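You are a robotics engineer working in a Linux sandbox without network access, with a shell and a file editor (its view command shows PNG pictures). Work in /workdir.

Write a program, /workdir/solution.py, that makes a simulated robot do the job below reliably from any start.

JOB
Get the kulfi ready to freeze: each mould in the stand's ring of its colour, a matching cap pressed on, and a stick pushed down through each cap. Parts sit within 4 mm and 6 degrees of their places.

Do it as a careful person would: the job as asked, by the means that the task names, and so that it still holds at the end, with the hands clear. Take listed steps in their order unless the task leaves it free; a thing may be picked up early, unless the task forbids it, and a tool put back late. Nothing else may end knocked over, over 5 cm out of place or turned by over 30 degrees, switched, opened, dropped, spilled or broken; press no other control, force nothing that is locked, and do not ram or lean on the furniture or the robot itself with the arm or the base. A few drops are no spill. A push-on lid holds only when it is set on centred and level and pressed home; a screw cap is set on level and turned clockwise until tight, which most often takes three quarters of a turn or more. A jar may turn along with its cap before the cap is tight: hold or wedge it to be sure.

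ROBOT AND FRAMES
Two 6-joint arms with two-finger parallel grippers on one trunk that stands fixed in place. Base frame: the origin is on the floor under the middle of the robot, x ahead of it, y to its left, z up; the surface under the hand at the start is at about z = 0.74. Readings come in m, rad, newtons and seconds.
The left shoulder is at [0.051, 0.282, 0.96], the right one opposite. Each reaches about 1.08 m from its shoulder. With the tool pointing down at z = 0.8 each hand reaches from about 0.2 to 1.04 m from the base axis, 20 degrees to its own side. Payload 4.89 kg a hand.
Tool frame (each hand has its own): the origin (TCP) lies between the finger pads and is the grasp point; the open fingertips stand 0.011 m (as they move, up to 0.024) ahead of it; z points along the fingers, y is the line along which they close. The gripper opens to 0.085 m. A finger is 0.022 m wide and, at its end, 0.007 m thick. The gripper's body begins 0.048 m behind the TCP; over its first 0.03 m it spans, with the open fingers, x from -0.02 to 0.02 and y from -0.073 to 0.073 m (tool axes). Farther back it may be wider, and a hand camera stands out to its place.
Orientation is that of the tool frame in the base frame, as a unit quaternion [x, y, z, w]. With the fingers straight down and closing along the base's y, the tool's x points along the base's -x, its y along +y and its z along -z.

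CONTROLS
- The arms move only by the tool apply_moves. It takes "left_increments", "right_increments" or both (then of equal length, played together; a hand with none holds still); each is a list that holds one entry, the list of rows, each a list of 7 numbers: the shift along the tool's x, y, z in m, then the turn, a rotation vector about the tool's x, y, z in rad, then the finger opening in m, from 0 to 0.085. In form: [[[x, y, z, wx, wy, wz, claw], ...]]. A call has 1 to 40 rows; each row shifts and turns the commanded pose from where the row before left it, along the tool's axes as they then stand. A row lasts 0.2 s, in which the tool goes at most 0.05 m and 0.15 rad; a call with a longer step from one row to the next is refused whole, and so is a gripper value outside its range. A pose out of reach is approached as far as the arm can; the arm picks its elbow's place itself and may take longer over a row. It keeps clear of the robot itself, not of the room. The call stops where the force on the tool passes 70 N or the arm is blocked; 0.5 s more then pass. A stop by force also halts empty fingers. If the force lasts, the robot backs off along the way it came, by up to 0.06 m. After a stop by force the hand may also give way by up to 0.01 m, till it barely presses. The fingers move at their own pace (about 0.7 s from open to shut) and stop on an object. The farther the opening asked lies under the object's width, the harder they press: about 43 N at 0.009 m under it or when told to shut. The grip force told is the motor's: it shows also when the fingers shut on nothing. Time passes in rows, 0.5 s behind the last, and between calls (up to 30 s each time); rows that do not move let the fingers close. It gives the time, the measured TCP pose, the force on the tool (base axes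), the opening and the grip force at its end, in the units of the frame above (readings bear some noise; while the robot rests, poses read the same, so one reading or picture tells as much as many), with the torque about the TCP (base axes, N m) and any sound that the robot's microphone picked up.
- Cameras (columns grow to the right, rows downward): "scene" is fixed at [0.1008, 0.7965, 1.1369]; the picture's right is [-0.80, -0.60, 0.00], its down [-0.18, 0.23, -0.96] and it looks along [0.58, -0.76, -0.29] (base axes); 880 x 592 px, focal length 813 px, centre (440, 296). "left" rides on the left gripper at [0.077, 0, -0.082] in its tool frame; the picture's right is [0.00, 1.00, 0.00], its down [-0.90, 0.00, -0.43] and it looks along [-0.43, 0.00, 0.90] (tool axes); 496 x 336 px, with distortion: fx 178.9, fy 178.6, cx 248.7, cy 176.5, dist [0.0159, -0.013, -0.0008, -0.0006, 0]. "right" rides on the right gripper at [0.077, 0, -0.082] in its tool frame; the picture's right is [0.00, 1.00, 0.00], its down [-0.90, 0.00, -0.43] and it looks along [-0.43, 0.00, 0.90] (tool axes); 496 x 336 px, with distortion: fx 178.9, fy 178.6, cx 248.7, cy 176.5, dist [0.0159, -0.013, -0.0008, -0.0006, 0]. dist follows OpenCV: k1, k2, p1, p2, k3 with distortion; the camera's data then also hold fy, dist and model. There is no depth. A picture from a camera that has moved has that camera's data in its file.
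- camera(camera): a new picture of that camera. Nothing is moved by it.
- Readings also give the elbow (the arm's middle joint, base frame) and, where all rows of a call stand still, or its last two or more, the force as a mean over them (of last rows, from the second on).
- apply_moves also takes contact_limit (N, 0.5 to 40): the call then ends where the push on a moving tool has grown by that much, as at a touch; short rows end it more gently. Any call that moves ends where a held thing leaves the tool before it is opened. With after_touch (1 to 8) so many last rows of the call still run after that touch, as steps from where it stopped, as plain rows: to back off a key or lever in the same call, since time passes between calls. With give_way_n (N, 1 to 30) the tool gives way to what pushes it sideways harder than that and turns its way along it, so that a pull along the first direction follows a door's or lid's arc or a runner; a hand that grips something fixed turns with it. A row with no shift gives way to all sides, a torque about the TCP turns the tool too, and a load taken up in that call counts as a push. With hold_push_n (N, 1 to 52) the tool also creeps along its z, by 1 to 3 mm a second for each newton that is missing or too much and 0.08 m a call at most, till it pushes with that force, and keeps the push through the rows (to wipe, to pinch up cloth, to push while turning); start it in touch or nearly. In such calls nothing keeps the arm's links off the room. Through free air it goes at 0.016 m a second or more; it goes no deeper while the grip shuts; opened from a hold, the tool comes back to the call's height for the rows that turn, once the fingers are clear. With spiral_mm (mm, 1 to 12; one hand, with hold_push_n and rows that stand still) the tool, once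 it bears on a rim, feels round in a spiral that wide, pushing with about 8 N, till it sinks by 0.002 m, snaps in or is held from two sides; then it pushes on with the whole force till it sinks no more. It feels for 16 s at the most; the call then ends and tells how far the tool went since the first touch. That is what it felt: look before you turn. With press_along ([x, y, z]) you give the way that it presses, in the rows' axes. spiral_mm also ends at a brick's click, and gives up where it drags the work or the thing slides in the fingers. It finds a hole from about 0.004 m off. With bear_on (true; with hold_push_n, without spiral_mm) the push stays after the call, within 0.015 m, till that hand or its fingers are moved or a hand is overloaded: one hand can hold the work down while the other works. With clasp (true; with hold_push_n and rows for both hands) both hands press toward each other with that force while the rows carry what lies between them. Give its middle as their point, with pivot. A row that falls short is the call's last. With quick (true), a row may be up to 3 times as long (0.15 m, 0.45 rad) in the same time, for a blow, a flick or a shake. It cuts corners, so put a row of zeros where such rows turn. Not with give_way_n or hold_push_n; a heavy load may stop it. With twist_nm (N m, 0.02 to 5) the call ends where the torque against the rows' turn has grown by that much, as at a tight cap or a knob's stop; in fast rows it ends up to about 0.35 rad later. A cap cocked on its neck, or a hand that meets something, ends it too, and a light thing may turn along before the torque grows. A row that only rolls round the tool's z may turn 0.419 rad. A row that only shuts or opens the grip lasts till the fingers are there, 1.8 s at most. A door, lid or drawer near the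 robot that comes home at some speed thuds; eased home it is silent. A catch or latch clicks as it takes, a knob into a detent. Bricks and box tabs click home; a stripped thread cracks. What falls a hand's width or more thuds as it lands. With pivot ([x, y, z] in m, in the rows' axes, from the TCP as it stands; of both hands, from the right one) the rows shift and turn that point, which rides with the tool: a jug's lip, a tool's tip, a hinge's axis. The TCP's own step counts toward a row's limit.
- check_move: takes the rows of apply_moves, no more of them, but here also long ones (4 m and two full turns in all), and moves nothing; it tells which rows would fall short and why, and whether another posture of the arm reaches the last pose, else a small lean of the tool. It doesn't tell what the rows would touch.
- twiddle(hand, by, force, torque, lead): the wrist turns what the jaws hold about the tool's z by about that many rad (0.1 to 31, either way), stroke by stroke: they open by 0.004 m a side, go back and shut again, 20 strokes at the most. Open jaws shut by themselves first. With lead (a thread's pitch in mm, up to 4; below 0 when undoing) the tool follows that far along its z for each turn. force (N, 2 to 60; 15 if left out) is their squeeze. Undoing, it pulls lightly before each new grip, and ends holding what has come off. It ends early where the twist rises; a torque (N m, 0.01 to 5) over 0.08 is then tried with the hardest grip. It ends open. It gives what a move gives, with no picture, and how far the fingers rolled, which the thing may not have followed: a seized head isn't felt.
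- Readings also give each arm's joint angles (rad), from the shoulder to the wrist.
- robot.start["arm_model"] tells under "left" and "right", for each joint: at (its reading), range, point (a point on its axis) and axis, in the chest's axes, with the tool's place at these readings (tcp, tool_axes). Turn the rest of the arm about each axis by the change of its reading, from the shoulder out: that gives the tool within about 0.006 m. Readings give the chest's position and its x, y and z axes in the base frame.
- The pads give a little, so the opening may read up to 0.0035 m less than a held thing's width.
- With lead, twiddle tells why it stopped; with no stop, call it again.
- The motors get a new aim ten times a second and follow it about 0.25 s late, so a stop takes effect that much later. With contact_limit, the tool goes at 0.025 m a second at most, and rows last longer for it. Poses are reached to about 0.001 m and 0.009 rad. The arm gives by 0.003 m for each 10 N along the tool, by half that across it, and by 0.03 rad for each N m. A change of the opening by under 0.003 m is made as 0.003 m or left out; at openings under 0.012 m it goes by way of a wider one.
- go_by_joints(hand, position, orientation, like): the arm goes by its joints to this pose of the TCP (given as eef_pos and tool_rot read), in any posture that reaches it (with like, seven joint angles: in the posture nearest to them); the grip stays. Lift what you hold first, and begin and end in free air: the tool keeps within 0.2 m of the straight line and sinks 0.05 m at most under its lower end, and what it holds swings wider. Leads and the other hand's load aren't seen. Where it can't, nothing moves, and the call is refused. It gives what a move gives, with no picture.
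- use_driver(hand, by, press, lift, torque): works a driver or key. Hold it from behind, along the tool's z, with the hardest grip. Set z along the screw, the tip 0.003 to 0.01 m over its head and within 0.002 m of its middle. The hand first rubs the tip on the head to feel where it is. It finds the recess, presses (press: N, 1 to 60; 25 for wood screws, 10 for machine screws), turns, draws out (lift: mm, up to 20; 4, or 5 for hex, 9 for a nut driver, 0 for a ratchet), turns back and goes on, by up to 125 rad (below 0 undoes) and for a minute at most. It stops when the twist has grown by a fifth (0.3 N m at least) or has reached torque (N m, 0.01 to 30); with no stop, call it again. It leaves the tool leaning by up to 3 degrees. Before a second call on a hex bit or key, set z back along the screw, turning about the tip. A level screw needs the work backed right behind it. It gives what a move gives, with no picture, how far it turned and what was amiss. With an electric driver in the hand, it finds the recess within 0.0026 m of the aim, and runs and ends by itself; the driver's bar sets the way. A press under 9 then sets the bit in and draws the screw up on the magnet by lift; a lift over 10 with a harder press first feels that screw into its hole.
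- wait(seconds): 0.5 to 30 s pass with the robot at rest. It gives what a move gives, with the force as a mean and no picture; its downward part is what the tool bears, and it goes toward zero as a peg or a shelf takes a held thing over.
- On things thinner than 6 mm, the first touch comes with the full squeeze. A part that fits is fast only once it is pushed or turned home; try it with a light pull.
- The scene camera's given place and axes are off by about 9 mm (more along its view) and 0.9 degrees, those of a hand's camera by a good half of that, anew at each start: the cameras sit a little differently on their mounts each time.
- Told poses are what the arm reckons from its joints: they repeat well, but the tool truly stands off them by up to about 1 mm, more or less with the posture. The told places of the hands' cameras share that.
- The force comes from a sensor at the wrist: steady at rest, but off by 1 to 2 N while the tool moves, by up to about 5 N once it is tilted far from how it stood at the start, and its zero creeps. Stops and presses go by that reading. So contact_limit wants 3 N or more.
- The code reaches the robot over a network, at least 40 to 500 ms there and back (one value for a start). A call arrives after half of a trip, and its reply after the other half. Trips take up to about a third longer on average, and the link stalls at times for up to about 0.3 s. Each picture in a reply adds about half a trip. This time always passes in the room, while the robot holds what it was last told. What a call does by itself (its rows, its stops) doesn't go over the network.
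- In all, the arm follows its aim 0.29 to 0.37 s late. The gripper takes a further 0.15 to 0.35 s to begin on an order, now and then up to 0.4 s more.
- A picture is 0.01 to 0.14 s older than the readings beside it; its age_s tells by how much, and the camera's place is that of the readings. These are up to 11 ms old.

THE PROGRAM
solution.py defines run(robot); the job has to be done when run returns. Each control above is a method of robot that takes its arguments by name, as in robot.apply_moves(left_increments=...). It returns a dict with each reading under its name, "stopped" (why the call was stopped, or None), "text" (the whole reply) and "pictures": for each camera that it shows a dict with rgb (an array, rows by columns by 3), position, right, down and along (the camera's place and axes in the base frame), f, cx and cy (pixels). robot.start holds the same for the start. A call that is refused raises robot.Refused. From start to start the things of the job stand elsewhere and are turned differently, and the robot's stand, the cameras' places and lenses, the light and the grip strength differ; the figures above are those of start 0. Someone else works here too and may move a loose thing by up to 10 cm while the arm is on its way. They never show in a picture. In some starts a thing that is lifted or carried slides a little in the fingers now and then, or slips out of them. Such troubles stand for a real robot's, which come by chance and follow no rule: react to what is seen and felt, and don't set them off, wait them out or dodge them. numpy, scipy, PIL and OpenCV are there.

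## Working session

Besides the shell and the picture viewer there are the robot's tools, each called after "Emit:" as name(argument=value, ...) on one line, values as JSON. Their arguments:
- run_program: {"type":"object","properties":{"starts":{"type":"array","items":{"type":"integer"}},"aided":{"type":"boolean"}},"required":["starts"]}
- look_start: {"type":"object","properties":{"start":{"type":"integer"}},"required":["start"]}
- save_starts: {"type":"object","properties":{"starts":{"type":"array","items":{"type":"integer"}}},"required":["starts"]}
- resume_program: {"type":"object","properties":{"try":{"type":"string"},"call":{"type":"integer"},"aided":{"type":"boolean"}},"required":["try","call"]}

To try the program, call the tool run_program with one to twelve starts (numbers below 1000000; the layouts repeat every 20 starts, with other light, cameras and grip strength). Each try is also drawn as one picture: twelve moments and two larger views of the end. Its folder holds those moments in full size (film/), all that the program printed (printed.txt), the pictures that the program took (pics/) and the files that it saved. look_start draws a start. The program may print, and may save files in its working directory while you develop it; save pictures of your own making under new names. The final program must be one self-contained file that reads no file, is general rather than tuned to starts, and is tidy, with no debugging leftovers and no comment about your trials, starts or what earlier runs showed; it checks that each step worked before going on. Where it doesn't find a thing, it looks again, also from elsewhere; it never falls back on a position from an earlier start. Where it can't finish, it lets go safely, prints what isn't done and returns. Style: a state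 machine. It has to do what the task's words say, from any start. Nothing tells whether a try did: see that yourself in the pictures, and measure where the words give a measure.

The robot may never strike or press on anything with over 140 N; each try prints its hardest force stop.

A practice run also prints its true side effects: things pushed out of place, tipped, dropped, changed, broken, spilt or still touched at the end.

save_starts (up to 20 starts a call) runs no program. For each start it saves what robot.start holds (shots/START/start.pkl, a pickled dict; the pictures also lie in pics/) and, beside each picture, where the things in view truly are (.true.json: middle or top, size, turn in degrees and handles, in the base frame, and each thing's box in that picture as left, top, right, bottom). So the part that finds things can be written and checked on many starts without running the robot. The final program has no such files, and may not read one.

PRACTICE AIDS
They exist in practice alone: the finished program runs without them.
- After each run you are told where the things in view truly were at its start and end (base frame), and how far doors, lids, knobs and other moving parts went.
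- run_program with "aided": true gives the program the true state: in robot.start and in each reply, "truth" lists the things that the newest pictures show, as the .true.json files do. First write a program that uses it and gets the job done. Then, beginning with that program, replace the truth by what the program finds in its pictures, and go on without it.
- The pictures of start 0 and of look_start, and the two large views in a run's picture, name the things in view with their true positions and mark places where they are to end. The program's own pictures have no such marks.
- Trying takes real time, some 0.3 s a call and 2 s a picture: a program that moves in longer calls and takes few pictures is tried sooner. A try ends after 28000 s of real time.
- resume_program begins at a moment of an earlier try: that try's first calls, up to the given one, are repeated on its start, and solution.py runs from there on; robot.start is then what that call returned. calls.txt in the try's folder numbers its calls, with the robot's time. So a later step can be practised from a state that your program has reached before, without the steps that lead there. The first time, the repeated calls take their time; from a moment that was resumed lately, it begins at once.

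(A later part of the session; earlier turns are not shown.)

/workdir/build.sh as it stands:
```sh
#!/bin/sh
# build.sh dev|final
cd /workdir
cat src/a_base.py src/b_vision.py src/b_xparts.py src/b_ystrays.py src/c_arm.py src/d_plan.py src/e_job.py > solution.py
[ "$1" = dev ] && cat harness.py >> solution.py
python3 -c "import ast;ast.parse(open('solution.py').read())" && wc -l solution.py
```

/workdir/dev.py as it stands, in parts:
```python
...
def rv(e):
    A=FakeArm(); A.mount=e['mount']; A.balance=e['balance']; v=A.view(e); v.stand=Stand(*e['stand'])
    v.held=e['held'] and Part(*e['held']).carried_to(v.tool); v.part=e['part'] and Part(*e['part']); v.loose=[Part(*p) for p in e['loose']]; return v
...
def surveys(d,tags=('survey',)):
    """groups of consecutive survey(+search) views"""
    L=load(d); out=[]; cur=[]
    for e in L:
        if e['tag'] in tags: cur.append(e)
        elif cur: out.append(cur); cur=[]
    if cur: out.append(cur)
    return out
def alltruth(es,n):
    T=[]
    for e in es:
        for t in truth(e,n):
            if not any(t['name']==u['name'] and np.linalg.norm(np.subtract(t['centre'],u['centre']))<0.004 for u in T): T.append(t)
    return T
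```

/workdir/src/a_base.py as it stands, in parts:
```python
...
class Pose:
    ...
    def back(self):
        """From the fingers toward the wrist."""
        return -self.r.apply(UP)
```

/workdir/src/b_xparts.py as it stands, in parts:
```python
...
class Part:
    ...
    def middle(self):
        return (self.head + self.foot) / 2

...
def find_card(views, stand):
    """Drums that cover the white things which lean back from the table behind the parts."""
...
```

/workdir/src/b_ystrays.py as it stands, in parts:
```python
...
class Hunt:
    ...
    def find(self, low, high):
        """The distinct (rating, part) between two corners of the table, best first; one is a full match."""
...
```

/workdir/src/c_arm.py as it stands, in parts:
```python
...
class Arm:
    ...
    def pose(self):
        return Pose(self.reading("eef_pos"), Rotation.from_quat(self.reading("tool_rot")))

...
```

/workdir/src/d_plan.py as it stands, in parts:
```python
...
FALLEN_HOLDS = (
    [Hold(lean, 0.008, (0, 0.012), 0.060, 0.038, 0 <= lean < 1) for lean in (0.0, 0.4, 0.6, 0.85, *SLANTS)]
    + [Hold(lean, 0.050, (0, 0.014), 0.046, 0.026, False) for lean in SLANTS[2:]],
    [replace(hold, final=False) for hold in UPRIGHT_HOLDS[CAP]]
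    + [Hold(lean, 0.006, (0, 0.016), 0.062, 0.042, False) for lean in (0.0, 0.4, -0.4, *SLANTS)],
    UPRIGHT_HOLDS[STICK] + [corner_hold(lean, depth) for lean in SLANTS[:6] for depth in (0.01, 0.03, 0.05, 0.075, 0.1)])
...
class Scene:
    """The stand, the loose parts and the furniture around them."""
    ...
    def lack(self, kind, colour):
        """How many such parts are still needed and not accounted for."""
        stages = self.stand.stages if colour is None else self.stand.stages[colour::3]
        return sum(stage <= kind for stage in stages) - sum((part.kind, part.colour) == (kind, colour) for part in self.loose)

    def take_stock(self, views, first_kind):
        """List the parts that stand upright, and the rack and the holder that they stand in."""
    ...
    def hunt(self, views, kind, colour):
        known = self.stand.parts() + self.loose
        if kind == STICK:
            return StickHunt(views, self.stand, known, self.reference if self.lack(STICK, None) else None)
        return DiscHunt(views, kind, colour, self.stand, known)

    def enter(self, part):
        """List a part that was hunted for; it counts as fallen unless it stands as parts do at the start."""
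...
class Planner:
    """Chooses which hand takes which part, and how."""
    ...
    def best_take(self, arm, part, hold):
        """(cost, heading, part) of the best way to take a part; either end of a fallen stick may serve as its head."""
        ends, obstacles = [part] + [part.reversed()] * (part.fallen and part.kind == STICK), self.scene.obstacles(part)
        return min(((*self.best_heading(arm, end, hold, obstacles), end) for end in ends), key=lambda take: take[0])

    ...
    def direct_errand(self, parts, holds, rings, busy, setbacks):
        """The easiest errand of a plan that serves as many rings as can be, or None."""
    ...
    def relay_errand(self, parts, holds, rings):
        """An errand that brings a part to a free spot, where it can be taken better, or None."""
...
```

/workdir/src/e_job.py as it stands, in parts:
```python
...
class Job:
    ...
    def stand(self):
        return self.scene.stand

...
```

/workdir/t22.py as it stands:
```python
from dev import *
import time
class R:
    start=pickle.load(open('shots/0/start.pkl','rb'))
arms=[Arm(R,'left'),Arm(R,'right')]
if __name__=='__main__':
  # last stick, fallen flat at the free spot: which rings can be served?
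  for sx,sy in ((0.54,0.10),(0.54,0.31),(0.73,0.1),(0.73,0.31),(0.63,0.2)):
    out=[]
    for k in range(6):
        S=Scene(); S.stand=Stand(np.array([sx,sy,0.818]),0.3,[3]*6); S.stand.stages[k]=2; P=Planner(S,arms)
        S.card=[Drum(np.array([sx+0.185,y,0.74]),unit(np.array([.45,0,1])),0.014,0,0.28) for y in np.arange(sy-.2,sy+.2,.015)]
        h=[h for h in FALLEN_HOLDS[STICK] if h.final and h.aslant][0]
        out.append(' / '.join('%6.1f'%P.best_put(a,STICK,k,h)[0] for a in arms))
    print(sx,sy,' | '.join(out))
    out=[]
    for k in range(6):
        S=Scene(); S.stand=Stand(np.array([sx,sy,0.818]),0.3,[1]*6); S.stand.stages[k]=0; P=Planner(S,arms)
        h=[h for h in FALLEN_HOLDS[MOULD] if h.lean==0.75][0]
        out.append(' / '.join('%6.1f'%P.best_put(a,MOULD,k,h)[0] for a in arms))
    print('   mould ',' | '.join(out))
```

```bash
cd /workdir && sed -n 1,270p src/e_job.py
```

```text
# ------------------------------------------------------------------ the job

class State(Enum):
    LOCATE = auto()
    CALIBRATE = auto()
    SURVEY = auto()
    SEARCH = auto()
    STUDY = auto()
    CHOOSE = auto()
    EXAMINE = auto()
    GRASP = auto()
    CARRY = auto()
    SEAT_MOULD = auto()
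    PRESS_CAP = auto()
    PUSH_STICK = auto()
    CHECK = auto()
    SET_DOWN = auto()
    RECOVER = auto()
    INSPECT = auto()
    PARK = auto()
    DONE = auto()


class Job:
    TRIES_PER_ERRAND, SETBACKS_PER_STEP, SETBACKS_IN_ALL, SURVEYS_IN_VAIN = 5, 16, 60, 3

    def __init__(self, robot):
        self.robot = robot
        self.arms = [Arm(robot, "left"), Arm(robot, "right")]
        self.uncalibrated, self.out = list(self.arms), list(self.arms)
        self.scene = Scene()
        self.planner = Planner(self.scene, self.arms)
        self.views, self.leads = [], []
        self.errand, self.surveyed, self.surveys = None, None, 0
        self.setbacks, self.abandoned = Counter(), set()

    def run(self):
        state = State.LOCATE
        while state is not State.DONE:
            try:
                state = getattr(self, state.name.lower())()
            except (Setback, self.robot.Refused) as trouble:
                print(f"{state.name.lower()}: {trouble}")
                state = self.after_setback(state)
        self.report()

    def after_setback(self, state):
        self.setbacks[(self.errand.part.kind, self.errand.ring) if self.errand else None] += 1
        if state in (State.EXAMINE, State.GRASP) and not self.errand.held:
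            self.scene.phantoms.append(self.errand.part)
        excess = sum(self.setbacks.values()) - self.SETBACKS_IN_ALL
        if excess > 15:
            return State.DONE
        if state is State.PARK or (excess > 0 and not self.held):
            return State.PARK
        return State.RECOVER

    def report(self):
        undone = [f"{COLOURS[k % 3]} ring {k + 1} has no {KINDS[stage]}"
                  for k, stage in enumerate(self.stand.stages) if stage != FINISHED]
        print("Not done: " + "; ".join(undone) if undone else "Done: six moulds seated, capped and given sticks.")

    @property
    def stand(self):
        return self.scene.stand

    @property
    def kind(self):
        """The kind of part whose turn it is, or FINISHED."""
        return min((stage for k, stage in enumerate(self.stand.stages) if k not in self.abandoned), default=FINISHED)

    @property
    def held(self):
        """The part that is in the fingers, in the tool frame, or None."""
        return self.errand.held if self.errand and self.errand.arm.holding else None

    def waiting(self):
        return [k for k, stage in enumerate(self.stand.stages) if stage == self.kind and k not in self.abandoned]

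    def missing(self):
        """The colours in which parts of the present kind are not accounted for."""
        return [colour for colour in ([None] if self.kind == STICK else range(3)) if self.scene.lack(self.kind, colour) > 0]

    # ---------------------------------------------------------- looking

    def use(self, arm):
        """Make room for this arm by parking the other."""
        for other in [other for other in self.out if other is not arm]:
            home = Pose(np.array([0.40, np.sign(other.base[1]) * 0.52, self.stand.table + 0.3]), attitude(0.0))
            other.travel(home, self.scene.height() + 0.02)
            self.out.remove(other)
        self.out = [arm] if arm else []
        return arm

    def arm_for(self, point):
        return min(self.arms, key=lambda arm: apart(arm.base, point) + 0.1 * (arm not in self.out))

    def look_from(self, arm, pose):
        """A view from this pose, shifted toward or away from the shoulder until it is within reach and clear."""
        obstacles, inward = self.scene.obstacles(), -0.01 * level(arm.outward(pose.p))
        for near in (pose.shifted(k * inward) for k in sorted(range(-25, 40), key=abs)):
            if arm.spare(near) > 0.004 and obstacles.room(*arm.spheres(near, arm.opening)).min() > 0.006:
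                self.use(arm).travel(near, self.scene.height(self.held))
                return arm.look()
        raise Setback(f"a viewpoint is out of the {arm.side} hand's reach")

    def overview(self, arm, target, lean):
        return self.look_from(arm, arm.viewpoint(target, attitude(0.0, lean), self.stand.table + 0.29))

    def tour(self, stops):
        """Each arm's views of its side of the table; a stop gives x from the stand, which of two lanes, and the lean."""
        middle = self.stand.centre - PLATE_RISE * UP + 0.05 * min(self.surveys, 1) * level(2.1 * self.surveys)
        lanes = {"left": (0.04, 0.28), "right": (-0.17, -0.39)}
        return [self.overview(arm, middle + [x, lanes[arm.side][lane], 0], lean)
                for arm in sorted(self.arms, key=lambda arm: arm not in self.out) for x, lane, lean in stops]

    def sight_stand(self, view):
        """The stand as the view shows it, or None."""
        screens = self.held.carried_to(view.tool).screens() if self.held else ()
        found, fit = fit_stand(view, self.stand, 0.0002, (4, 3, 2), screens)
        return found if fit.support > 0.55 and fit.count > 100 else find_stand(view, self.stand, screens=screens)

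    def view_stand(self, arm, viewpoint):
        """A view from viewpoint() in which the stand is where it was last measured."""
        for _ in range(4):
            pose = viewpoint()
            view = self.look_from(arm, pose)
            found = self.sight_stand(view)
            steady = found and apart(found.rings(), self.stand.rings()).max() < 0.006
            found = found or self.sight_stand(self.look_from(arm, pose.shifted(0.12 * UP)))
            if not found:
                break
            self.scene.stand = found
            if steady:
                return view
        raise Setback("the stand is not to be seen")

    def measure_seated(self, view, kind, k, screens=()):
        """The part of this kind in ring k as the view shows it, or None."""
        nominal = self.stand.seated(kind, k)
        screens = [*screens, *(drum for j in range(6) if j != k for drum in self.stand.load(j))]
        if kind == MOULD:
            return nominal if wall_tint(view, nominal, screens) > 0.7 else None
        if kind == STICK:
            return nominal if shaft_cover(view, self.stand.seated(CAP, k)) > 0.6 else None
        cap, fit = fit_part([view], nominal, (0.002, 0.002, 0.0003), 0.02, (3, 2, 1.5), screens, self.stand.backdrop(k % 3))
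        return cap if fit.support > 0.5 else None

    def sight_seated(self, arm, kind, k):
        """The part of this kind in ring k as seen aslant from one side or another, or None."""
        for turn in (0.5, -0.6):
            r = attitude(arm.outward(self.stand.centre) + turn, 0.35 if kind == STICK else 0.55)
            view = self.view_stand(arm, lambda: arm.viewpoint(self.stand.rings()[k], r, self.scene.height()))
            if part := self.measure_seated(view, kind, k):
                return part
        return None

    def measure_upright(self, views, old):
        """An upright loose part measured again near where it was seen, or None."""
        if old.kind == STICK:
            part, score = refine_stick(views, old)
            return part if score > 0.45 else None
        screens = self.stand.screens() + [drum for other in self.scene.loose for drum in other.drums()]
        backdrop = self.stand.backdrop(old.colour)
        shift, tilt = (((0.004, 0.004, 0.0002), 0.003), ((0.004, 0.004, 0.003), 0.15))[old.kind]
        part, fit = fit_part(views, old, shift, tilt, (6, 4, 3, 2, 1.5), screens, backdrop)
        last = fit_part(views[-1:], part, (0.0003,) * 3, 0.005, (1.5,), screens, backdrop)[1]
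        return part if min(fit.support, last.support) > 0.4 else None

    def measure_fallen_cap(self, views, cap, lead):
        """A cap that was hunted for, turned the right way round and fitted more closely."""
        screens = self.stand.frame() + [drum for part in self.stand.parts() + self.scene.loose for drum in part.drums()]
        sides = [fit_part(views, side, (0.003,) * 3, 0.15, (5, 4, 3, 2, 1.5), screens) for side in (cap, cap.reversed())]
        fitted, fit = max(sides, key=lambda side: bore_shade(views, side[0]) + side[1].support + 0.1 * side[0].axis @ lead.axis)
        return fitted if fit.support > 0.4 else max(cap, cap.reversed(), key=lambda side: side.axis @ fitted.axis)

    def measure_held(self, view):
        """Measure how the part sits in the fingers."""
        part = self.held.carried_to(view.tool)
        if part.kind == STICK:
            tip = held_tip(view, part)
            if tip is None:
                raise Setback("the held stick's tip is not to be seen")
            axis = unit(part.head - self.errand.hold.depth * part.axis - tip)
            part = part.placed(tip + STICK_LENGTH * axis, axis)
        else:
            part, fit = fit_part([view], part, (0.003, 0.003, 0.001), 0.03, (6, 4, 2, 1.5))
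            if fit.support < 0.3:
                raise Setback(f"the held {part.name} is not to be seen")
        self.errand.held = part.held_at(view.tool)
        return part

    # ---------------------------------------------------------- handling

    def lower(self, clearance, overshoot):
        """Lower the held part to its goal; how far above it the part met something."""
        arm, held, goal = self.errand.arm, self.errand.held, self.errand.goal
        arm.travel(goal.at_height(self.scene.height(held)), self.scene.height(held))
        if not arm.feel(goal.shifted((clearance + 0.008) * UP), 5):
            goal = arm.trimmed(goal, held.foot)
            if not (arm.feel(goal.shifted((clearance + 0.002) * UP), 5) or arm.feel(goal.shifted(-overshoot * UP), 4)):
                raise Setback(f"the {held.name} met nothing where its place should be")
        return self.short_by()

    def short_by(self):
        return self.errand.arm.pose.p[2] - self.errand.goal.p[2]

    def gauge_stick(self):
        """Touch the cap's face with the stick to learn how far it hangs out of the fingers."""
        errand, arm = self.errand, self.errand.arm
        beside = arm.aim.shifted(0.012 * UP + arm.aim.r.apply([0.0, 0.015, 0.0]))
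        arm.move(arm.aim.shifted(0.012 * UP), beside, step=0.01)
        if arm.feel(beside.shifted(-0.028 * UP), 4):
            stick = errand.held.carried_to(arm.pose)
            slid = stick.foot[2] - self.stand.seated(CAP, errand.ring).head[2]
            errand.held = stick.placed(stick.head - slid * stick.axis, stick.axis).held_at(arm.pose)

    def poke_round(self):
        """Try for the cap's hole with the stick at points around the goal; whether the stick went in."""
        arm, mouth = self.errand.arm, self.errand.goal.shifted((STICK_LENGTH - STICK_PROUD) * UP)
        for offset in np.concatenate([0.002 * level(np.arange(6) * np.pi / 3), 0.004 * level(np.arange(10) * np.pi / 5)]):
            above = mouth.shifted(offset + 0.006 * UP)
            arm.move(arm.aim.at_height(above.p[2]), above, step=0.01)
            if not arm.feel(above.shifted(-0.022 * UP), 4):
                return True
        return False

    def let_go(self):
        """Open the fingers and take the hand off the part."""
        arm, hold = self.errand.arm, self.errand.hold
        arm.grip(hold.wide)
        self.errand.held = None
        if arm.aim.p[2] < self.scene.height():
            off = arm.aim.shifted(0.035 * hold.aslant * arm.aim.back)
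            arm.move(off, off.at_height(max(self.scene.height(), off.p[2] + 0.02)), step=0.015)

    # ---------------------------------------------------------- the states

    def locate(self):
        for x, y in ((0.62, 0.2), (0.7, 0.45), (0.7, -0.05), (0.5, 0.3), (0.6, -0.3)):
            view = self.overview(self.arms[int(y < 0)], np.array([x, y, self.stand.table]), 0.2)
            found = find_stand(view, self.stand, 0.01 if self.uncalibrated else 0.0002)
            if found:
                self.scene.stand = found.moved([*found.centre[:2], self.stand.centre[2], found.angle])
                if self.uncalibrated:
                    return State.CALIBRATE
                return State.CHECK if self.errand and self.errand.tries else State.SURVEY
        raise Setback("no stand found")

    def calibrate(self):
        arm, centre = self.uncalibrated[0], self.stand.centre
        outward = arm.outward(centre)
        for base_lean in np.arange(0, 0.8, 0.1):
            poses = []
            for spin, lean, roll, rise in ((0, 0, 0, 0.125), (1.4, 0, 0, 0.125), (1.4, 0, 0.3, 0.125),
                                           (0, 0.45, 0, 0.11), (-1.4, 0, -0.3, 0.125), (-1.4, 0, 0, 0.125),
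                                           (0, 0, 0, 0.185)):
                tilt = Rotation.from_rotvec(-(base_lean + lean) * level(outward + np.pi / 2))
                axis = (tilt * Rotation.from_rotvec(roll * level(outward))).apply(UP)
                poses.append(arm.viewpoint(centre, attitude(outward + spin, 0.0, axis), centre[2] + rise))
            if min(arm.spare(pose) for pose in poses) > 0.005:
                break
        stand = solve_mount(arm, [self.look_from(arm, pose) for pose in poses], self.stand)
        if stand is None:
            raise Setback(f"the {arm.side} camera's views of the stand disagree")
        self.scene.stand = stand
        self.uncalibrated.remove(arm)
        return State.CALIBRATE if self.uncalibrated else State.SURVEY
```

```bash
cd /workdir && sed -n 270,510p src/e_job.py; cat harness.py exp_drop.py; cat t23.py
```

```text
        return State.CALIBRATE if self.uncalibrated else State.SURVEY

    def survey(self):
        """Look over the table for the parts that stand upright."""
        self.surveys = self.surveys + 1 if self.surveyed == self.kind else 0
        self.errand, self.surveyed = None, self.kind
        self.views = self.tour(((0.05, 0, 0.4), (0.13, 0, 0.14), (0.13, 1, 0.14), (0.05, 1, 0.4)))
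        self.scene.card = find_card(self.views, self.stand)
        self.scene.take_stock(self.views, self.kind)
        return State.SEARCH if self.kind == STICK or self.missing() else State.CHOOSE

    def search(self):
        """Look straight down on the table, too, and gather leads to the parts that are still missing."""
        self.views += self.tour(((-0.12, 1, -0.3), (0.1, 1, -0.3), (0.1, 0, -0.3), (-0.12, 0, -0.3)))
        self.scene.take_stock(self.views, self.kind)
        self.scene.phantoms, leads = [], []
        for colour in self.missing():
            hunt = self.scene.hunt(self.views, self.kind, colour)
            found = hunt.find(self.stand.centre[:2] - [0.36, 0.6], self.stand.centre[:2] + [0.3, 0.55])
            leads += [(rating - 0.15 * sum(apart(old.p, part.middle) < 0.07 for old in self.scene.failed_grasps), part)
                      for rating, part in found[:4] if rating > hunt.LEAD]
        self.leads = [part for _, part in sorted(leads, key=lambda lead: -lead[0])]
        return State.STUDY

    def study(self):
        """Follow up the next lead with close views."""
        self.leads = [lead for lead in self.leads if lead.colour in self.missing()]
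        if not self.leads:
            return State.CHOOSE
        lead = self.leads.pop(0)
        arm = self.arm_for(lead.middle)
        views = [self.look_from(arm, arm.viewpoint(lead.middle, attitude(arm.outward(lead.middle) + turn, lean), self.scene.height()))
                 for turn, lean in ((-1.6, 0.45), (-0.5, 0.45), (0.5, 0.45), (1.6, 0.45), (0.0, -0.1), (0.0, -0.6))]
        hunt = self.scene.hunt(views, lead.kind, lead.colour)
        for rating, part in hunt.find(lead.middle[:2] - 0.09, lead.middle[:2] + 0.09)[:1]:
            if rating > hunt.PROOF:
                self.scene.enter(self.measure_fallen_cap(views, part, lead) if part.kind == CAP else part)
        return State.STUDY

    def choose(self):
        self.errand = None
        self.abandoned |= {k for k in self.waiting() if self.setbacks[self.kind, k] >= self.SETBACKS_PER_STEP}
        if self.kind == FINISHED:
            return State.INSPECT
        if self.surveyed != self.kind:
            return State.SURVEY
        self.errand = self.planner.next_errand(self.kind, self.waiting(), self.out, self.setbacks)
        if self.errand:
            self.setbacks[self.kind, self.errand.ring] += self.errand.relay
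            return State.GRASP if self.errand.part.fallen else State.EXAMINE
        if self.surveys < self.SURVEYS_IN_VAIN:
            return State.LOCATE
        self.abandoned |= set(self.waiting())
        return State.CHOOSE

    def examine(self):
        """Measure an upright part from close by, just before it is taken."""
        errand, arm, old, scene = self.errand, self.use(self.errand.arm), self.errand.part, self.scene
        arm.opening = errand.hold.wide
        if old.kind == STICK:
            views = [self.look_from(arm, arm.viewpoint(old.head - 0.03 * UP, attitude(turn, 0.6), scene.height()))
                     for turn in (-0.6, 0.6)]
        else:
            hover = errand.hold.pose(old, errand.heading).shifted(0.02 * old.axis + 0.025 * UP)
            above = hover.at_height(max(scene.height(), hover.p[2] + 0.03))
            beside = max((above.shifted(side * level(errand.heading + np.pi / 2)) for side in (-0.09, 0.09)), key=arm.spare)
            views = [self.look_from(arm, beside)]
            arm.move(above)
            if arm.feel(hover, 6):
                raise Setback(f"the hand met something on its way to the {old.name}")
            views.append(arm.look())
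        scene.loose = scene.others(old)
        part = self.measure_upright(views, old)
        if part is None or (part.kind == CAP and bore_shade(views, part) < bore_shade(views, part.reversed())):
            raise Setback(f"the {old.name} does not stand where it was seen")
        errand.part = part
        scene.loose.append(part)
        cost = self.planner.cost(arm, part, errand.hold, errand.heading, scene.obstacles(part))
        if cost > min(self.planner.best_take(arm, part, errand.hold)[0] + 1.5, IMPOSSIBLE - 1):
            self.setbacks[part.kind, errand.ring] += 1
            return State.CHOOSE
        return State.GRASP

    def grasp(self):
        errand, arm, part, hold = self.errand, self.use(self.errand.arm), self.errand.part, self.errand.hold
        far, near, goal = hold.approach(part, errand.heading)
        way, arm.opening = unit(goal.p - near.p), hold.wide
        height = max(far.p[2], self.scene.height() * (part.fallen or part.kind == STICK))
        arm.travel(far.at_height(height), height)
        self.scene.failed_grasps.append(goal)
        if arm.feel(far, 6) or arm.feel(near, 6):
            raise Setback(f"the hand met something on its way to the {part.name}")
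        touched = arm.feel(arm.trimmed(goal, np.zeros(3)).shifted(hold.probe * way), 4)
        short = (goal.p - arm.pose.p) @ way
        if short > hold.slack or (part.kind == CAP and hold.probe and short < -hold.slack):
            raise Setback(f"the fingers did not come down round the {part.name} as expected")
        held = part.held_at(arm.pose.shifted(short * way * bool(touched and hold.probe)))
        if touched:
            arm.send([arm.aim.shifted(-0.0012 * way)] * 2)
        arm.grip(hold.shut)
        if not arm.holding:
            raise Setback(f"the fingers did not close on the {part.name}")
        lifted = arm.aim.shifted(0.003 * UP + self.scene.way_out(part) if part.tilt > 0.7 else 0.02 * part.axis)
        if part.fallen and (arm.feel(lifted, 8) or arm.feel(lifted := lifted.shifted(0.08 * UP), 10)):
            raise Setback(f"the {part.name} is caught on something")
        self.scene.failed_grasps.pop()
        self.scene.loose = self.scene.others(part)
        errand.held = held.placed(held.head * [1, 0, 1], unit(held.axis * [1, 0, 1]))
        arm.move(lifted, lifted.at_height(max(self.scene.height(errand.held), lifted.p[2])), step=0.015)
        return State.SET_DOWN if errand.relay else State.CARRY

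    def carry(self):
        """Bring the part over the stand, and measure both in one view."""
        errand, arm, kind = self.errand, self.errand.arm, self.errand.part.kind
        errand.tries += 1
        heading = None

        def viewpoint():
            nonlocal heading
            for k in [errand.ring] + [k for k in self.waiting() if errand.part.colour in (None, k % 3)]:
                cost, heading = self.planner.best_put(arm, kind, k, errand.hold, 0.006)
                if cost < IMPOSSIBLE:
                    errand.ring = k
                    return self.scene.lookout(arm, attitude(heading, errand.hold.lean), errand.held)
            errand.tries = self.TRIES_PER_ERRAND
            raise Setback(f"the ring is no longer within the {arm.side} hand's reach")

        view = self.view_stand(arm, viewpoint)
        if not self.held:
            raise Setback(f"the {errand.part.name} is no longer in the hand")
        part, place = self.measure_held(view), self.stand.seated(kind, errand.ring)
        if kind == STICK and (cap := self.measure_seated(view, CAP, errand.ring, part.screens())):
            place = place.placed(np.array([*cap.head[:2], place.head[2]]), UP)
        errand.aim_at(place, heading)
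        return (State.SEAT_MOULD, State.PRESS_CAP, State.PUSH_STICK)[kind]

    def seat_mould(self):
        if not -0.006 < self.lower(0.02, 0.008) < 0.012:
            raise Setback(f"the {self.errand.part.name} did not come to rest in its ring")
        self.errand.home = True
        self.let_go()
        return State.CHECK

    def press_cap(self):
        errand, arm = self.errand, self.errand.arm
        arm.snapped = False
        if self.lower(CAP_SKIRT, 0.005) > 0.006:
            arm.spiral(4)
        if self.short_by() > 0.006:
            raise Setback(f"the {errand.part.name} did not go over its mould's rim")
        touch = arm.aim
        for depth in (0.008, 0.012, 0.016, 0.020, 0.023):
            if not arm.snapped:
                arm.send(arm.path(arm.aim, touch.shifted(-depth * UP), 0.002) + [touch.shifted(-depth * UP)] * 2)
        arm.send(arm.path(arm.aim, touch.shifted(-0.001 * UP), 0.004))
        if not arm.snapped:
            raise Setback(f"the {errand.part.name} did not snap home")
        errand.home = True
        self.let_go()
        return State.CHECK

    def push_stick(self):
        errand, arm, stroke = self.errand, self.errand.arm, STICK_LENGTH - STICK_PROUD
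        if self.lower(stroke, 0.012) > stroke - 0.016:
            if errand.tries in (1, 4):
                self.gauge_stick()
            if errand.tries in (1, 4) or not self.poke_round():
                raise Setback("the stick missed the hole in the cap")
        if self.short_by() > 0.003:
            arm.feel(arm.aim.at_height(errand.goal.p[2] - 0.012), 8)
        if self.short_by() > 0.03:
            raise Setback("the stick did not go down through the cap")
        errand.home = True
        self.let_go()
        return State.CHECK

    def check(self):
        """See whether the part is in its ring, be it put there or dropped."""
        errand, kind, k = self.errand, self.errand.part.kind, self.errand.ring
        errand.tries = 0
        part = self.sight_seated(errand.arm, kind, k)
        if part is None:
            print(f"check: the {errand.part.name} is not seen in its ring")
            self.setbacks[kind, k] += 1
            return State.SURVEY
        if errand.home or kind == STICK:
            self.stand.stages[k] += 1
            self.surveys = 0
        else:
            self.scene.loose.append(part)
        return State.CHOOSE

    def set_down(self):
        """Lay the held part on a free spot, or else put it back where it came from."""
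        errand, arm, part = self.errand, self.errand.arm, self.errand.part
        errand.tries = max(errand.tries, self.TRIES_PER_ERRAND) + 1
        cost, heading, place = self.planner.best_rest(arm, part, errand.hold)
        if cost >= IMPOSSIBLE:
            heading, place = errand.heading, part
        errand.aim_at(place, heading)
        arm.travel(errand.goal.at_height(self.scene.height(errand.held)), self.scene.height(errand.held))
        arm.feel(errand.goal.shifted(-0.014 * UP), 4)
        if not self.held:
            raise Setback(f"the {part.name} is no longer in the hand")
        self.let_go()
        self.errand, self.leads = None, [place] * place.fallen
        self.scene.loose += [place] * (not place.fallen)
        return State.STUDY

    def recover(self):
        errand = self.errand
        if self.held and errand.tries < self.TRIES_PER_ERRAND + 2:
            errand.arm.move(errand.arm.aim.at_height(max(self.scene.height(self.held), errand.arm.aim.p[2])), step=0.015)
            return State.SET_DOWN if errand.relay or errand.tries >= self.TRIES_PER_ERRAND else State.CARRY
        if self.held:
            errand.arm.feel(errand.arm.aim.at_height(self.stand.table), 4)
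        if errand:
            self.let_go()
        return State.LOCATE

    def inspect(self):
        """Look at each finished ring once more; one that shows no stick is taken up again."""
        arm = self.arm_for(self.stand.centre)
        for k, stage in enumerate(self.stand.stages):
            if stage == FINISHED and not self.sight_seated(arm, STICK, k):
                self.stand.stages[k] = CAPPED
                self.setbacks[STICK, k] += self.SETBACKS_PER_STEP // 2
        return State.PARK if self.kind == FINISHED else State.SURVEY

    def park(self):
        self.use(None)
        return State.DONE


def run(robot):
    Job(robot).run()


# ---- development harness
import pickle as _pk, time as _tm, traceback as _tb
np.set_printoptions(precision=4, suppress=True, linewidth=200)
_LOG, _TXT, _J = [], [], []
def _n(*a): _TXT.append(' '.join(('%.4g' % x) if isinstance(x, float) else str(x) for x in a))
def _mm(v): return '[' + ' '.join('%.1f' % (1000 * x) for x in np.ravel(v)) + ']'
def _look(self):
    r = self.robot.camera(camera=self.side); pic = dict(r['pictures'][self.side]); v = View(pic, self)
    pic['rgb'] = cv2.imencode('.png', np.asarray(pic['rgb']))[1]; j = _J[0]; e = j.errand
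    pt = lambda p: p and (p.kind, p.colour, p.head, p.axis, p.fallen)
    _LOG.append(dict(tag=_J[1], cam=self.side, pic=pic, truth=r.get('truth'), p=self.pose.p, q=self.pose.r.as_quat(), w=float(self.reading('grip_width')), t=self.reply['clock'],
        mount=self.mount, balance=self.balance, stand=(j.stand.centre, j.stand.angle, list(j.stand.stages)), part=e and pt(e.part), held=e and pt(e.held), ring=e and e.ring, loose=[pt(p) for p in j.scene.loose]))
    _J[2] = r.get('truth') or []
    _n('  look', len(_LOG) - 1, self.side, self.pose.p); return v
Arm.look = _look
def _err(p):
    T = [t for t in _J[2] if t['name'].endswith('kulfi ' + KINDS[p.kind])]
    if not T: return ''
    c = p.head - p.axis * (0.049, 0.0025, 0.0625)[p.kind]
    t = min(T, key=lambda t: np.linalg.norm(np.array(t['centre']) - c)); d = c - t['centre']
    return 'err ' + _mm(d) + ' ttilt %s' % t['tilt'] if np.linalg.norm(d) < 0.025 else ''
def _wrap(name, say, cls=None):
    f = getattr(cls, name) if cls else globals()[name]
    def g(*a, **k):
        r = f(*a, **k); s = say(r, *a)
        if s: _n('   ', name, *s)
        return r
    setattr(cls, name, g) if cls else globals().__setitem__(name, g)
_wrap('fit_part', lambda r, v, p, *a: _J[1] not in ('survey', 'search') and (len(v), r[0].name, 'sup %.2f/%d' % (r[1].support, r[1].count), r[0].head, 'd', _mm(r[0].head - p.head), 'tilt %.1f' % np.degrees(r[0].tilt), _err(r[0])))
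_wrap('fit_stand', lambda r, v, s, *a: _J[1] != 'calibrate' and ('sup %.2f/%d' % (r[1].support, r[1].count), r[0].centre, 'd', _mm(r[0].centre - s.centre), '%.1f' % np.degrees(r[0].angle - s.angle)))
_wrap('refine_stick', lambda r, v, s, *a: (len(v), '%.2f' % r[1], r[0].head, 'd', _mm(r[0].head - s.head), _err(r[0])))
_wrap('held_tip', lambda r, v, s: ('None',) if r is None else ('d', _mm(v.tool.r.inv().apply(r - s.foot))))
_wrap('solve_mount', lambda r, a, *_: (a.side, r and r.centre, _mm(a.mount)))
_wrap('find_discs', lambda r, v, k, *a: (KINDS[k], *[p.name[0] for p in r]))
_wrap('find_sticks', lambda r, *a: (len(r),))
_wrap('find_lodgers', lambda r, *a: [p.name for p in r])
_wrap('shaft_cover', lambda r, *a: ('%.2f' % r,))
_wrap('bore_shade', lambda r, *a: ('%.2f' % r,))
_ps = lambda p: '%s mid %s axis %s tilt %.0f%s %s' % (p.name, np.round(p.middle, 3), np.round(p.axis, 2), np.degrees(p.tilt), ' FALLEN' * p.fallen, _err(p))
_wrap('find', lambda r, *a: ['\n        %.2f %s' % (x, _ps(p)) for x, p in r[:5]], Hunt)
_wrap('enter', lambda r, s, p: (_ps(s.loose[-1]),), Scene)
_wrap('aim_at', lambda r, e, p, h: (_ps(p), 'back', e.goal.back), Errand)
_wrap('search', lambda r, j: ['TRUTH'] + ['%s %s %s;' % (t['name'].replace('kulfi ', ''), t['centre'], t.get('tilt')) for t in _alltruth(_LOG[-16:]) if t.get('tilt', 0) > 8], Job)
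def _alltruth(es):
    T = {}
    for e in es:
        for t in e['truth'] or []: T[t['name'], tuple(np.round(t['centre'], 2))] = t
    return T.values()
_wrap('feel', lambda r, a, g, l: (r, a.pose.p, 'left', _mm(a.pose.p - g.p), 'F', a.reading('contact_force')), Arm)
_wrap('spiral', lambda r, a, w: (a.pose.p, a.reading('contact_force'), a.reply['text'][-300:].replace('\n', '|')), Arm)
_wrap('grip', lambda r, a, o: (o, float(a.reading('grip_width')), float(a.reading('finger_force'))), Arm)
_wrap('trimmed', lambda r, a, g, p: (_mm(r.p - g.p),), Arm)
_wrap('measure_held', lambda r, j, v: (_mm(j.errand.held.head), _mm(j.errand.held.foot), 'w', v.gap, _err(r)), Job)
_wrap('choose', lambda r, j: j.errand and (j.errand.arm.side, _ps(j.errand.part), 'ring', j.errand.ring, 'lean', j.errand.hold.lean, 'depth', j.errand.hold.depth, 'shut', j.errand.hold.shut, 'RELAY' * j.errand.relay, 'back', j.errand.hold.pose(j.errand.part, j.errand.heading).back), Job)
_wrap('send', lambda r, a, p: (a.reply.get('heard') or (r and 'was asked' not in r) or np.linalg.norm(a.reading('contact_force')) > 12) and (a.reply.get('heard'), r, a.pose.p, a.reading('contact_force')), Arm)
_wrap('wall_tint', lambda r, *a: ('%.2f' % r,))
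_send = Arm.send
def _send2(self, poses, **k):
    a = self.aim
    try: return _send(self, poses, **k)
    except Setback:
        _n('    SLIP from', a.p, 'at', self.pose.p, 'to', poses[-1].p, self.reply.get('heard'), self.reply['clock']); print('slip at', np.round(self.pose.p, 3)); raise
Arm.send = _send2
def _state(name):
    f = getattr(Job, name)
    def g(self):
        _J[1] = name; _n(name.upper(), 't', max(a.reply['clock'] for a in self.arms), 'call', _C[0])
        try: return f(self)
        except Exception as e: _n('!!', repr(e)); raise
    setattr(Job, name, g)
for _s in State:
    if _s is not State.DONE: _state(_s.name.lower())
_C = [0]
class _Rob:
    def __init__(s, r): s._r = r
    def __getattr__(s, n):
        x = getattr(s._r, n)
        if n in ('apply_moves', 'camera', 'wait', 'go_by_joints'): _C[0] += 1
        return x
def run(robot):
    import resource
    j = Job(_Rob(robot)); _J[:] = [j, '', []]; t0 = _tm.time(); c0 = _tm.process_time()
    try: j.run()
    except Exception: print(_tb.format_exc()[-900:])
    _n('stages', j.stand.stages, dict(j.setbacks)); _n('real', _tm.time() - t0, 'cpu', _tm.process_time() - c0, 'MB', resource.getrusage(0).ru_maxrss // 1024)
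    open('log.txt', 'w').write('\n'.join(_TXT) + '\n'); _pk.dump(_LOG, open('log.pkl', 'wb'))

# ---- drop experiment
_D = dict(left=None, p=__P__, rng=np.random.default_rng())
_send3 = Arm.send
def _send4(self, poses, **k):
    e = _J[0].errand
    if _D['left'] is not None and e and e.held and not k.get('hold_push_n'):
        pts = np.array([self.aim.p] + [p.p for p in poses]); run_ = np.cumsum(np.linalg.norm(np.diff(pts, axis=0), axis=1))
        if run_[-1] > _D['left']:
            i = int(np.argmax(run_ > _D['left'])); _D['left'] = None
            poses = poses[:i + 3]; rows, last = [], self.aim; wide = float(self.reading('grip_width')) + 0.009
            for j, pose in enumerate(poses):
                rows.append([*last.inner(pose.p).tolist(), *(last.r.inv() * pose.r).as_rotvec().tolist(), float(self.opening) if j < i else max(wide, 0.016)]); last = pose
            self.reply = self.robot.apply_moves(**{f"{self.side}_increments": [rows]}); self.aim = last; self.opening = max(wide, 0.016)
            self.reply = self.robot.wait(seconds=1.0)
            _n('    DROP', e.part.name, 'at', poses[i].p, self.reply.get('heard'), self.reply['clock'])
            raise Setback('drop')
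        _D['left'] -= run_[-1]
    return _send3(self, poses, **k)
Arm.send = _send4
_grasp0 = Job.grasp
def _grasp1(self):
    k = self.errand.part.kind
    _D['left'] = _D['rng'].uniform(*((0.09, 0.5), (0.05, 0.55), (0.11, 0.55))[k]) if _D['rng'].random() < _D['p'][k] else None
    return _grasp0(self)
Job.grasp = _grasp1
__X__
from t22 import *
from collections import Counter
ps=lambda p:'%s mid %s axis %s tilt %.0f'%(p.name,p.middle.round(3),p.axis.round(2),np.degrees(p.tilt))
def plan(S,kind):
    P=Planner(S,arms); rings=[k for k in range(6) if S.stand.stages[k]<=kind]
    for p in [p for p in S.loose if p.fallen]:
        t0=time.time(); H=FALLEN_HOLDS[kind]
        e=P.direct_errand([p],H,rings,[],Counter()) or P.relay_errand([p],H,rings)
        print('    ',ps(p),'->',e and (e.arm.side,'relay'*e.relay,e.hold.lean,e.hold.depth,e.hold.pose(e.part,e.heading).back.round(2),round(P.best_take(e.arm,e.part,e.hold)[0],1)),'%.1fs'%(time.time()-t0))
for d,i in (('41',6),('42',4),('43',4),('44',3),('46',4)):
    G=surveys('runs/012_start'+d); S=Scene()
    for g in (G[0],G[i]):
        V=[rv(e) for e in g[:8]]; S.stand=V[0].stand; S.card=find_card(V,S.stand); S.take_stock(V,0)
    print(d,S.stand.stages,[(t['name'][0],t['centre'],t['tilt']) for t in alltruth(g,'kulfi mould') if t['tilt']>5],'lodgers',[p.name for p in find_lodgers(V,S.stand)])
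    for c in range(3):
        while S.lack(0,c)>0:
            f=S.hunt(V,0,c).find(S.stand.centre[:2]-[.36,.6],S.stand.centre[:2]+[.3,.55])
            if not f or f[0][0]<0.2: print('   none',c); break
            S.enter(f[0][1])
    plan(S,0)
for d,j in (('48',2),('52',3),('54',3)):
    G=surveys('runs/013_start'+d,('survey','search')); S=Scene()
    for g in (G[0],G[j],G[-1]):
        V=[rv(e) for e in g[:16]]; S.stand=V[0].stand; S.card=find_card(V[:8],S.stand); S.take_stock(V,min(S.stand.stages))
    T=[(t['centre'],t['tilt']) for t in alltruth(g,'kulfi stick') if t['tilt']>5]; print(d,S.stand.stages,T,len(S.reference.views),S.lack(2,None))
    t0=time.time(); f=S.hunt(V,2,None).find(S.stand.centre[:2]-[.36,.6],S.stand.centre[:2]+[.3,.55]); print('%.0fs'%(time.time()-t0))
    for r,p in f: print('  %.2f'%r,ps(p))
    for r,p in f:
        if r>0.4: S.enter(p)
    plan(S,2)
```

```bash
cd /workdir && cat > t24.py <<'F'
from t22 import *
from collections import Counter
ps=lambda p:'%s mid %s axis %s tilt %.0f'%(p.name,p.middle.round(3),p.axis.round(2),np.degrees(p.tilt))
def plan(S,kind):
    P=Planner(S,arms); rings=[k for k in range(6) if S.stand.stages[k]<=kind]
    for p in [p for p in S.loose if p.fallen]:
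        t0=time.time(); H=FALLEN_HOLDS[kind]
        e=P.direct_errand([p],H,rings,[],Counter()) or P.relay_errand([p],H,rings)
        print('    ',ps(p),'->',e and (e.arm.side,'relay'*e.relay,e.hold.lean,e.hold.depth,e.hold.pose(e.part,e.heading).back.round(2),round(P.best_take(e.arm,e.part,e.hold)[0],1)),'%.1fs'%(time.time()-t0))
for d,j in (('48',2),('52',3),('54',3)):
    G=surveys('runs/013_start'+d,('survey','search')); S=Scene()
    for g in (G[0],G[j],G[-1]):
        V=[rv(e) for e in g[:16]]; S.stand=V[0].stand; S.stand.stages=[min(s,2) for s in S.stand.stages]; S.card=find_card(V[:8],S.stand); S.take_stock(V,min(S.stand.stages))
    T=[(t['centre'],t['tilt']) for t in alltruth(g,'kulfi stick') if t['tilt']>5]; print(d,S.stand.stages,T,len(S.reference.views),S.lack(2,None))
    t0=time.time(); f=S.hunt(V,2,None).find(S.stand.centre[:2]-[.36,.6],S.stand.centre[:2]+[.3,.55]); print('%.0fs'%(time.time()-t0))
    for r,p in f: print('  %.2f'%r,ps(p))
    for r,p in f:
        if r>0.4: S.enter(p)
    plan(S,2)
F
timeout 550 python3 t24.py 2>&1 | tail -60
```

```text
48 [2, 2, 2, 2, 2, 2] [([0.667, 0.127, 0.793], 33), ([0.59, 0.106, 0.743], 90)] 8 3
9s
  1.24 stick mid [0.589 0.105 0.745] axis [ 1.   -0.09 -0.02] tilt 91
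  1.11 stick mid [0.666 0.128 0.798] axis [-0.17  0.54  0.82] tilt 35
  0.75 stick mid [0.566 0.01  0.749] axis [0.02 1.   0.09] tilt 85
  0.39 stick mid [0.379 0.317 0.744] axis [-0.03  1.    0.01] tilt 89
  0.37 stick mid [0.522 0.482 0.831] axis [ 0.02 -1.    0.01] tilt 90
  0.27 stick mid [ 0.759 -0.095  0.811] axis [-0.09  0.03  1.  ] tilt 5
     stick mid [0.589 0.105 0.745] axis [-1.    0.09  0.02] tilt 89 -> ('right', '', 0.75, 0.01, array([-0.72,  0.07,  0.69]), np.float64(1.8)) 0.9s
     stick mid [0.666 0.128 0.798] axis [-0.17  0.54  0.82] tilt 35 -> ('right', '', 0.75, 0.01, array([ 0.04, -0.14,  0.99]), np.float64(1.5)) 1.0s
     stick mid [0.566 0.01  0.749] axis [0.02 1.   0.09] tilt 85 -> ('left', '', 0.75, 0.01, array([-0.19, -0.78,  0.59]), np.float64(2.0)) 0.9s
52 [2, 1, 2, 2, 2, 2] [([0.706, 0.207, 0.821], 90), ([0.594, 0.194, 0.743], 90), ([0.791, 0.19, 0.821], 90), ([0.654, 0.103, 0.743], 90), ([0.768, -0.01, 0.751], 90)] 16 5
13s
  1.19 stick mid [0.654 0.102 0.744] axis [-0.99  0.14  0.03] tilt 88
  1.12 stick mid [0.593 0.19  0.748] axis [0.14 0.99 0.03] tilt 88
  0.27 stick mid [ 0.831 -0.046  0.814] axis [-0.29 -0.06  0.96] tilt 17
  0.22 stick mid [ 0.834 -0.19   0.804] axis [-0.17 -0.13  0.98] tilt 12
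  0.20 stick mid [ 0.842 -0.003  0.81 ] axis [-0.02 -0.01  1.  ] tilt 1
  0.18 stick mid [ 0.841 -0.149  0.811] axis [-0.05  0.    1.  ] tilt 3
     stick mid [0.654 0.102 0.744] axis [-0.99  0.14  0.03] tilt 88 -> ('right', '', 0.75, 0.01, array([-0.7,  0.1,  0.7]), np.float64(1.9)) 0.9s
     stick mid [0.593 0.19  0.748] axis [0.14 0.99 0.03] tilt 88 -> ('left', '', 0.75, 0.01, array([-0.07,  0.73,  0.68]), np.float64(1.5)) 0.9s
54 [2, 2, 2, 2, 2, 2] [([0.668, 0.164, 0.821], 90), ([0.586, 0.189, 0.821], 90)] 16 2
15s
  0.68 stick mid [0.671 0.164 0.82 ] axis [ 0.98 -0.17  0.02] tilt 89
  0.58 stick mid [0.585 0.195 0.819] axis [-0.31  0.95 -0.05] tilt 93
  0.47 stick mid [ 0.764 -0.183  0.813] axis [-0.02  0.03  1.  ] tilt 2
  0.45 stick mid [0.618 0.172 0.818] axis [-0.98  0.19  0.05] tilt 87
  0.40 stick mid [0.72  0.154 0.824] axis [-0.61 -0.5   0.62] tilt 52
  0.34 stick mid [ 0.735 -0.077  0.811] axis [-0.06  0.03  1.  ] tilt 4
  0.33 stick mid [ 0.721 -0.006  0.811] axis [-0.03  0.06  1.  ] tilt 4
     stick mid [0.671 0.164 0.82 ] axis [ 0.98 -0.17  0.02] tilt 89 -> ('left', 'relay', 1.15, 0.01, array([0.5 , 0.57, 0.65]), np.float64(3.7)) 1.9s
     stick mid [0.585 0.195 0.819] axis [ 0.31 -0.95  0.05] tilt 87 -> ('left', '', 0.75, 0.01, array([-0.24,  0.73,  0.64]), np.float64(3.7)) 1.0s
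     stick mid [0.618 0.172 0.818] axis [-0.98  0.19  0.05] tilt 87 -> None 1.8s
     stick mid [0.72  0.154 0.824] axis [-0.61 -0.5   0.62] tilt 52 -> ('left', '', 0.75, 0.01, array([-0.12, -0.1 ,  0.99]), np.float64(1.0)) 1.1s
```

```bash
cd /workdir && ./build.sh dev
```

```text
1873 solution.py
```

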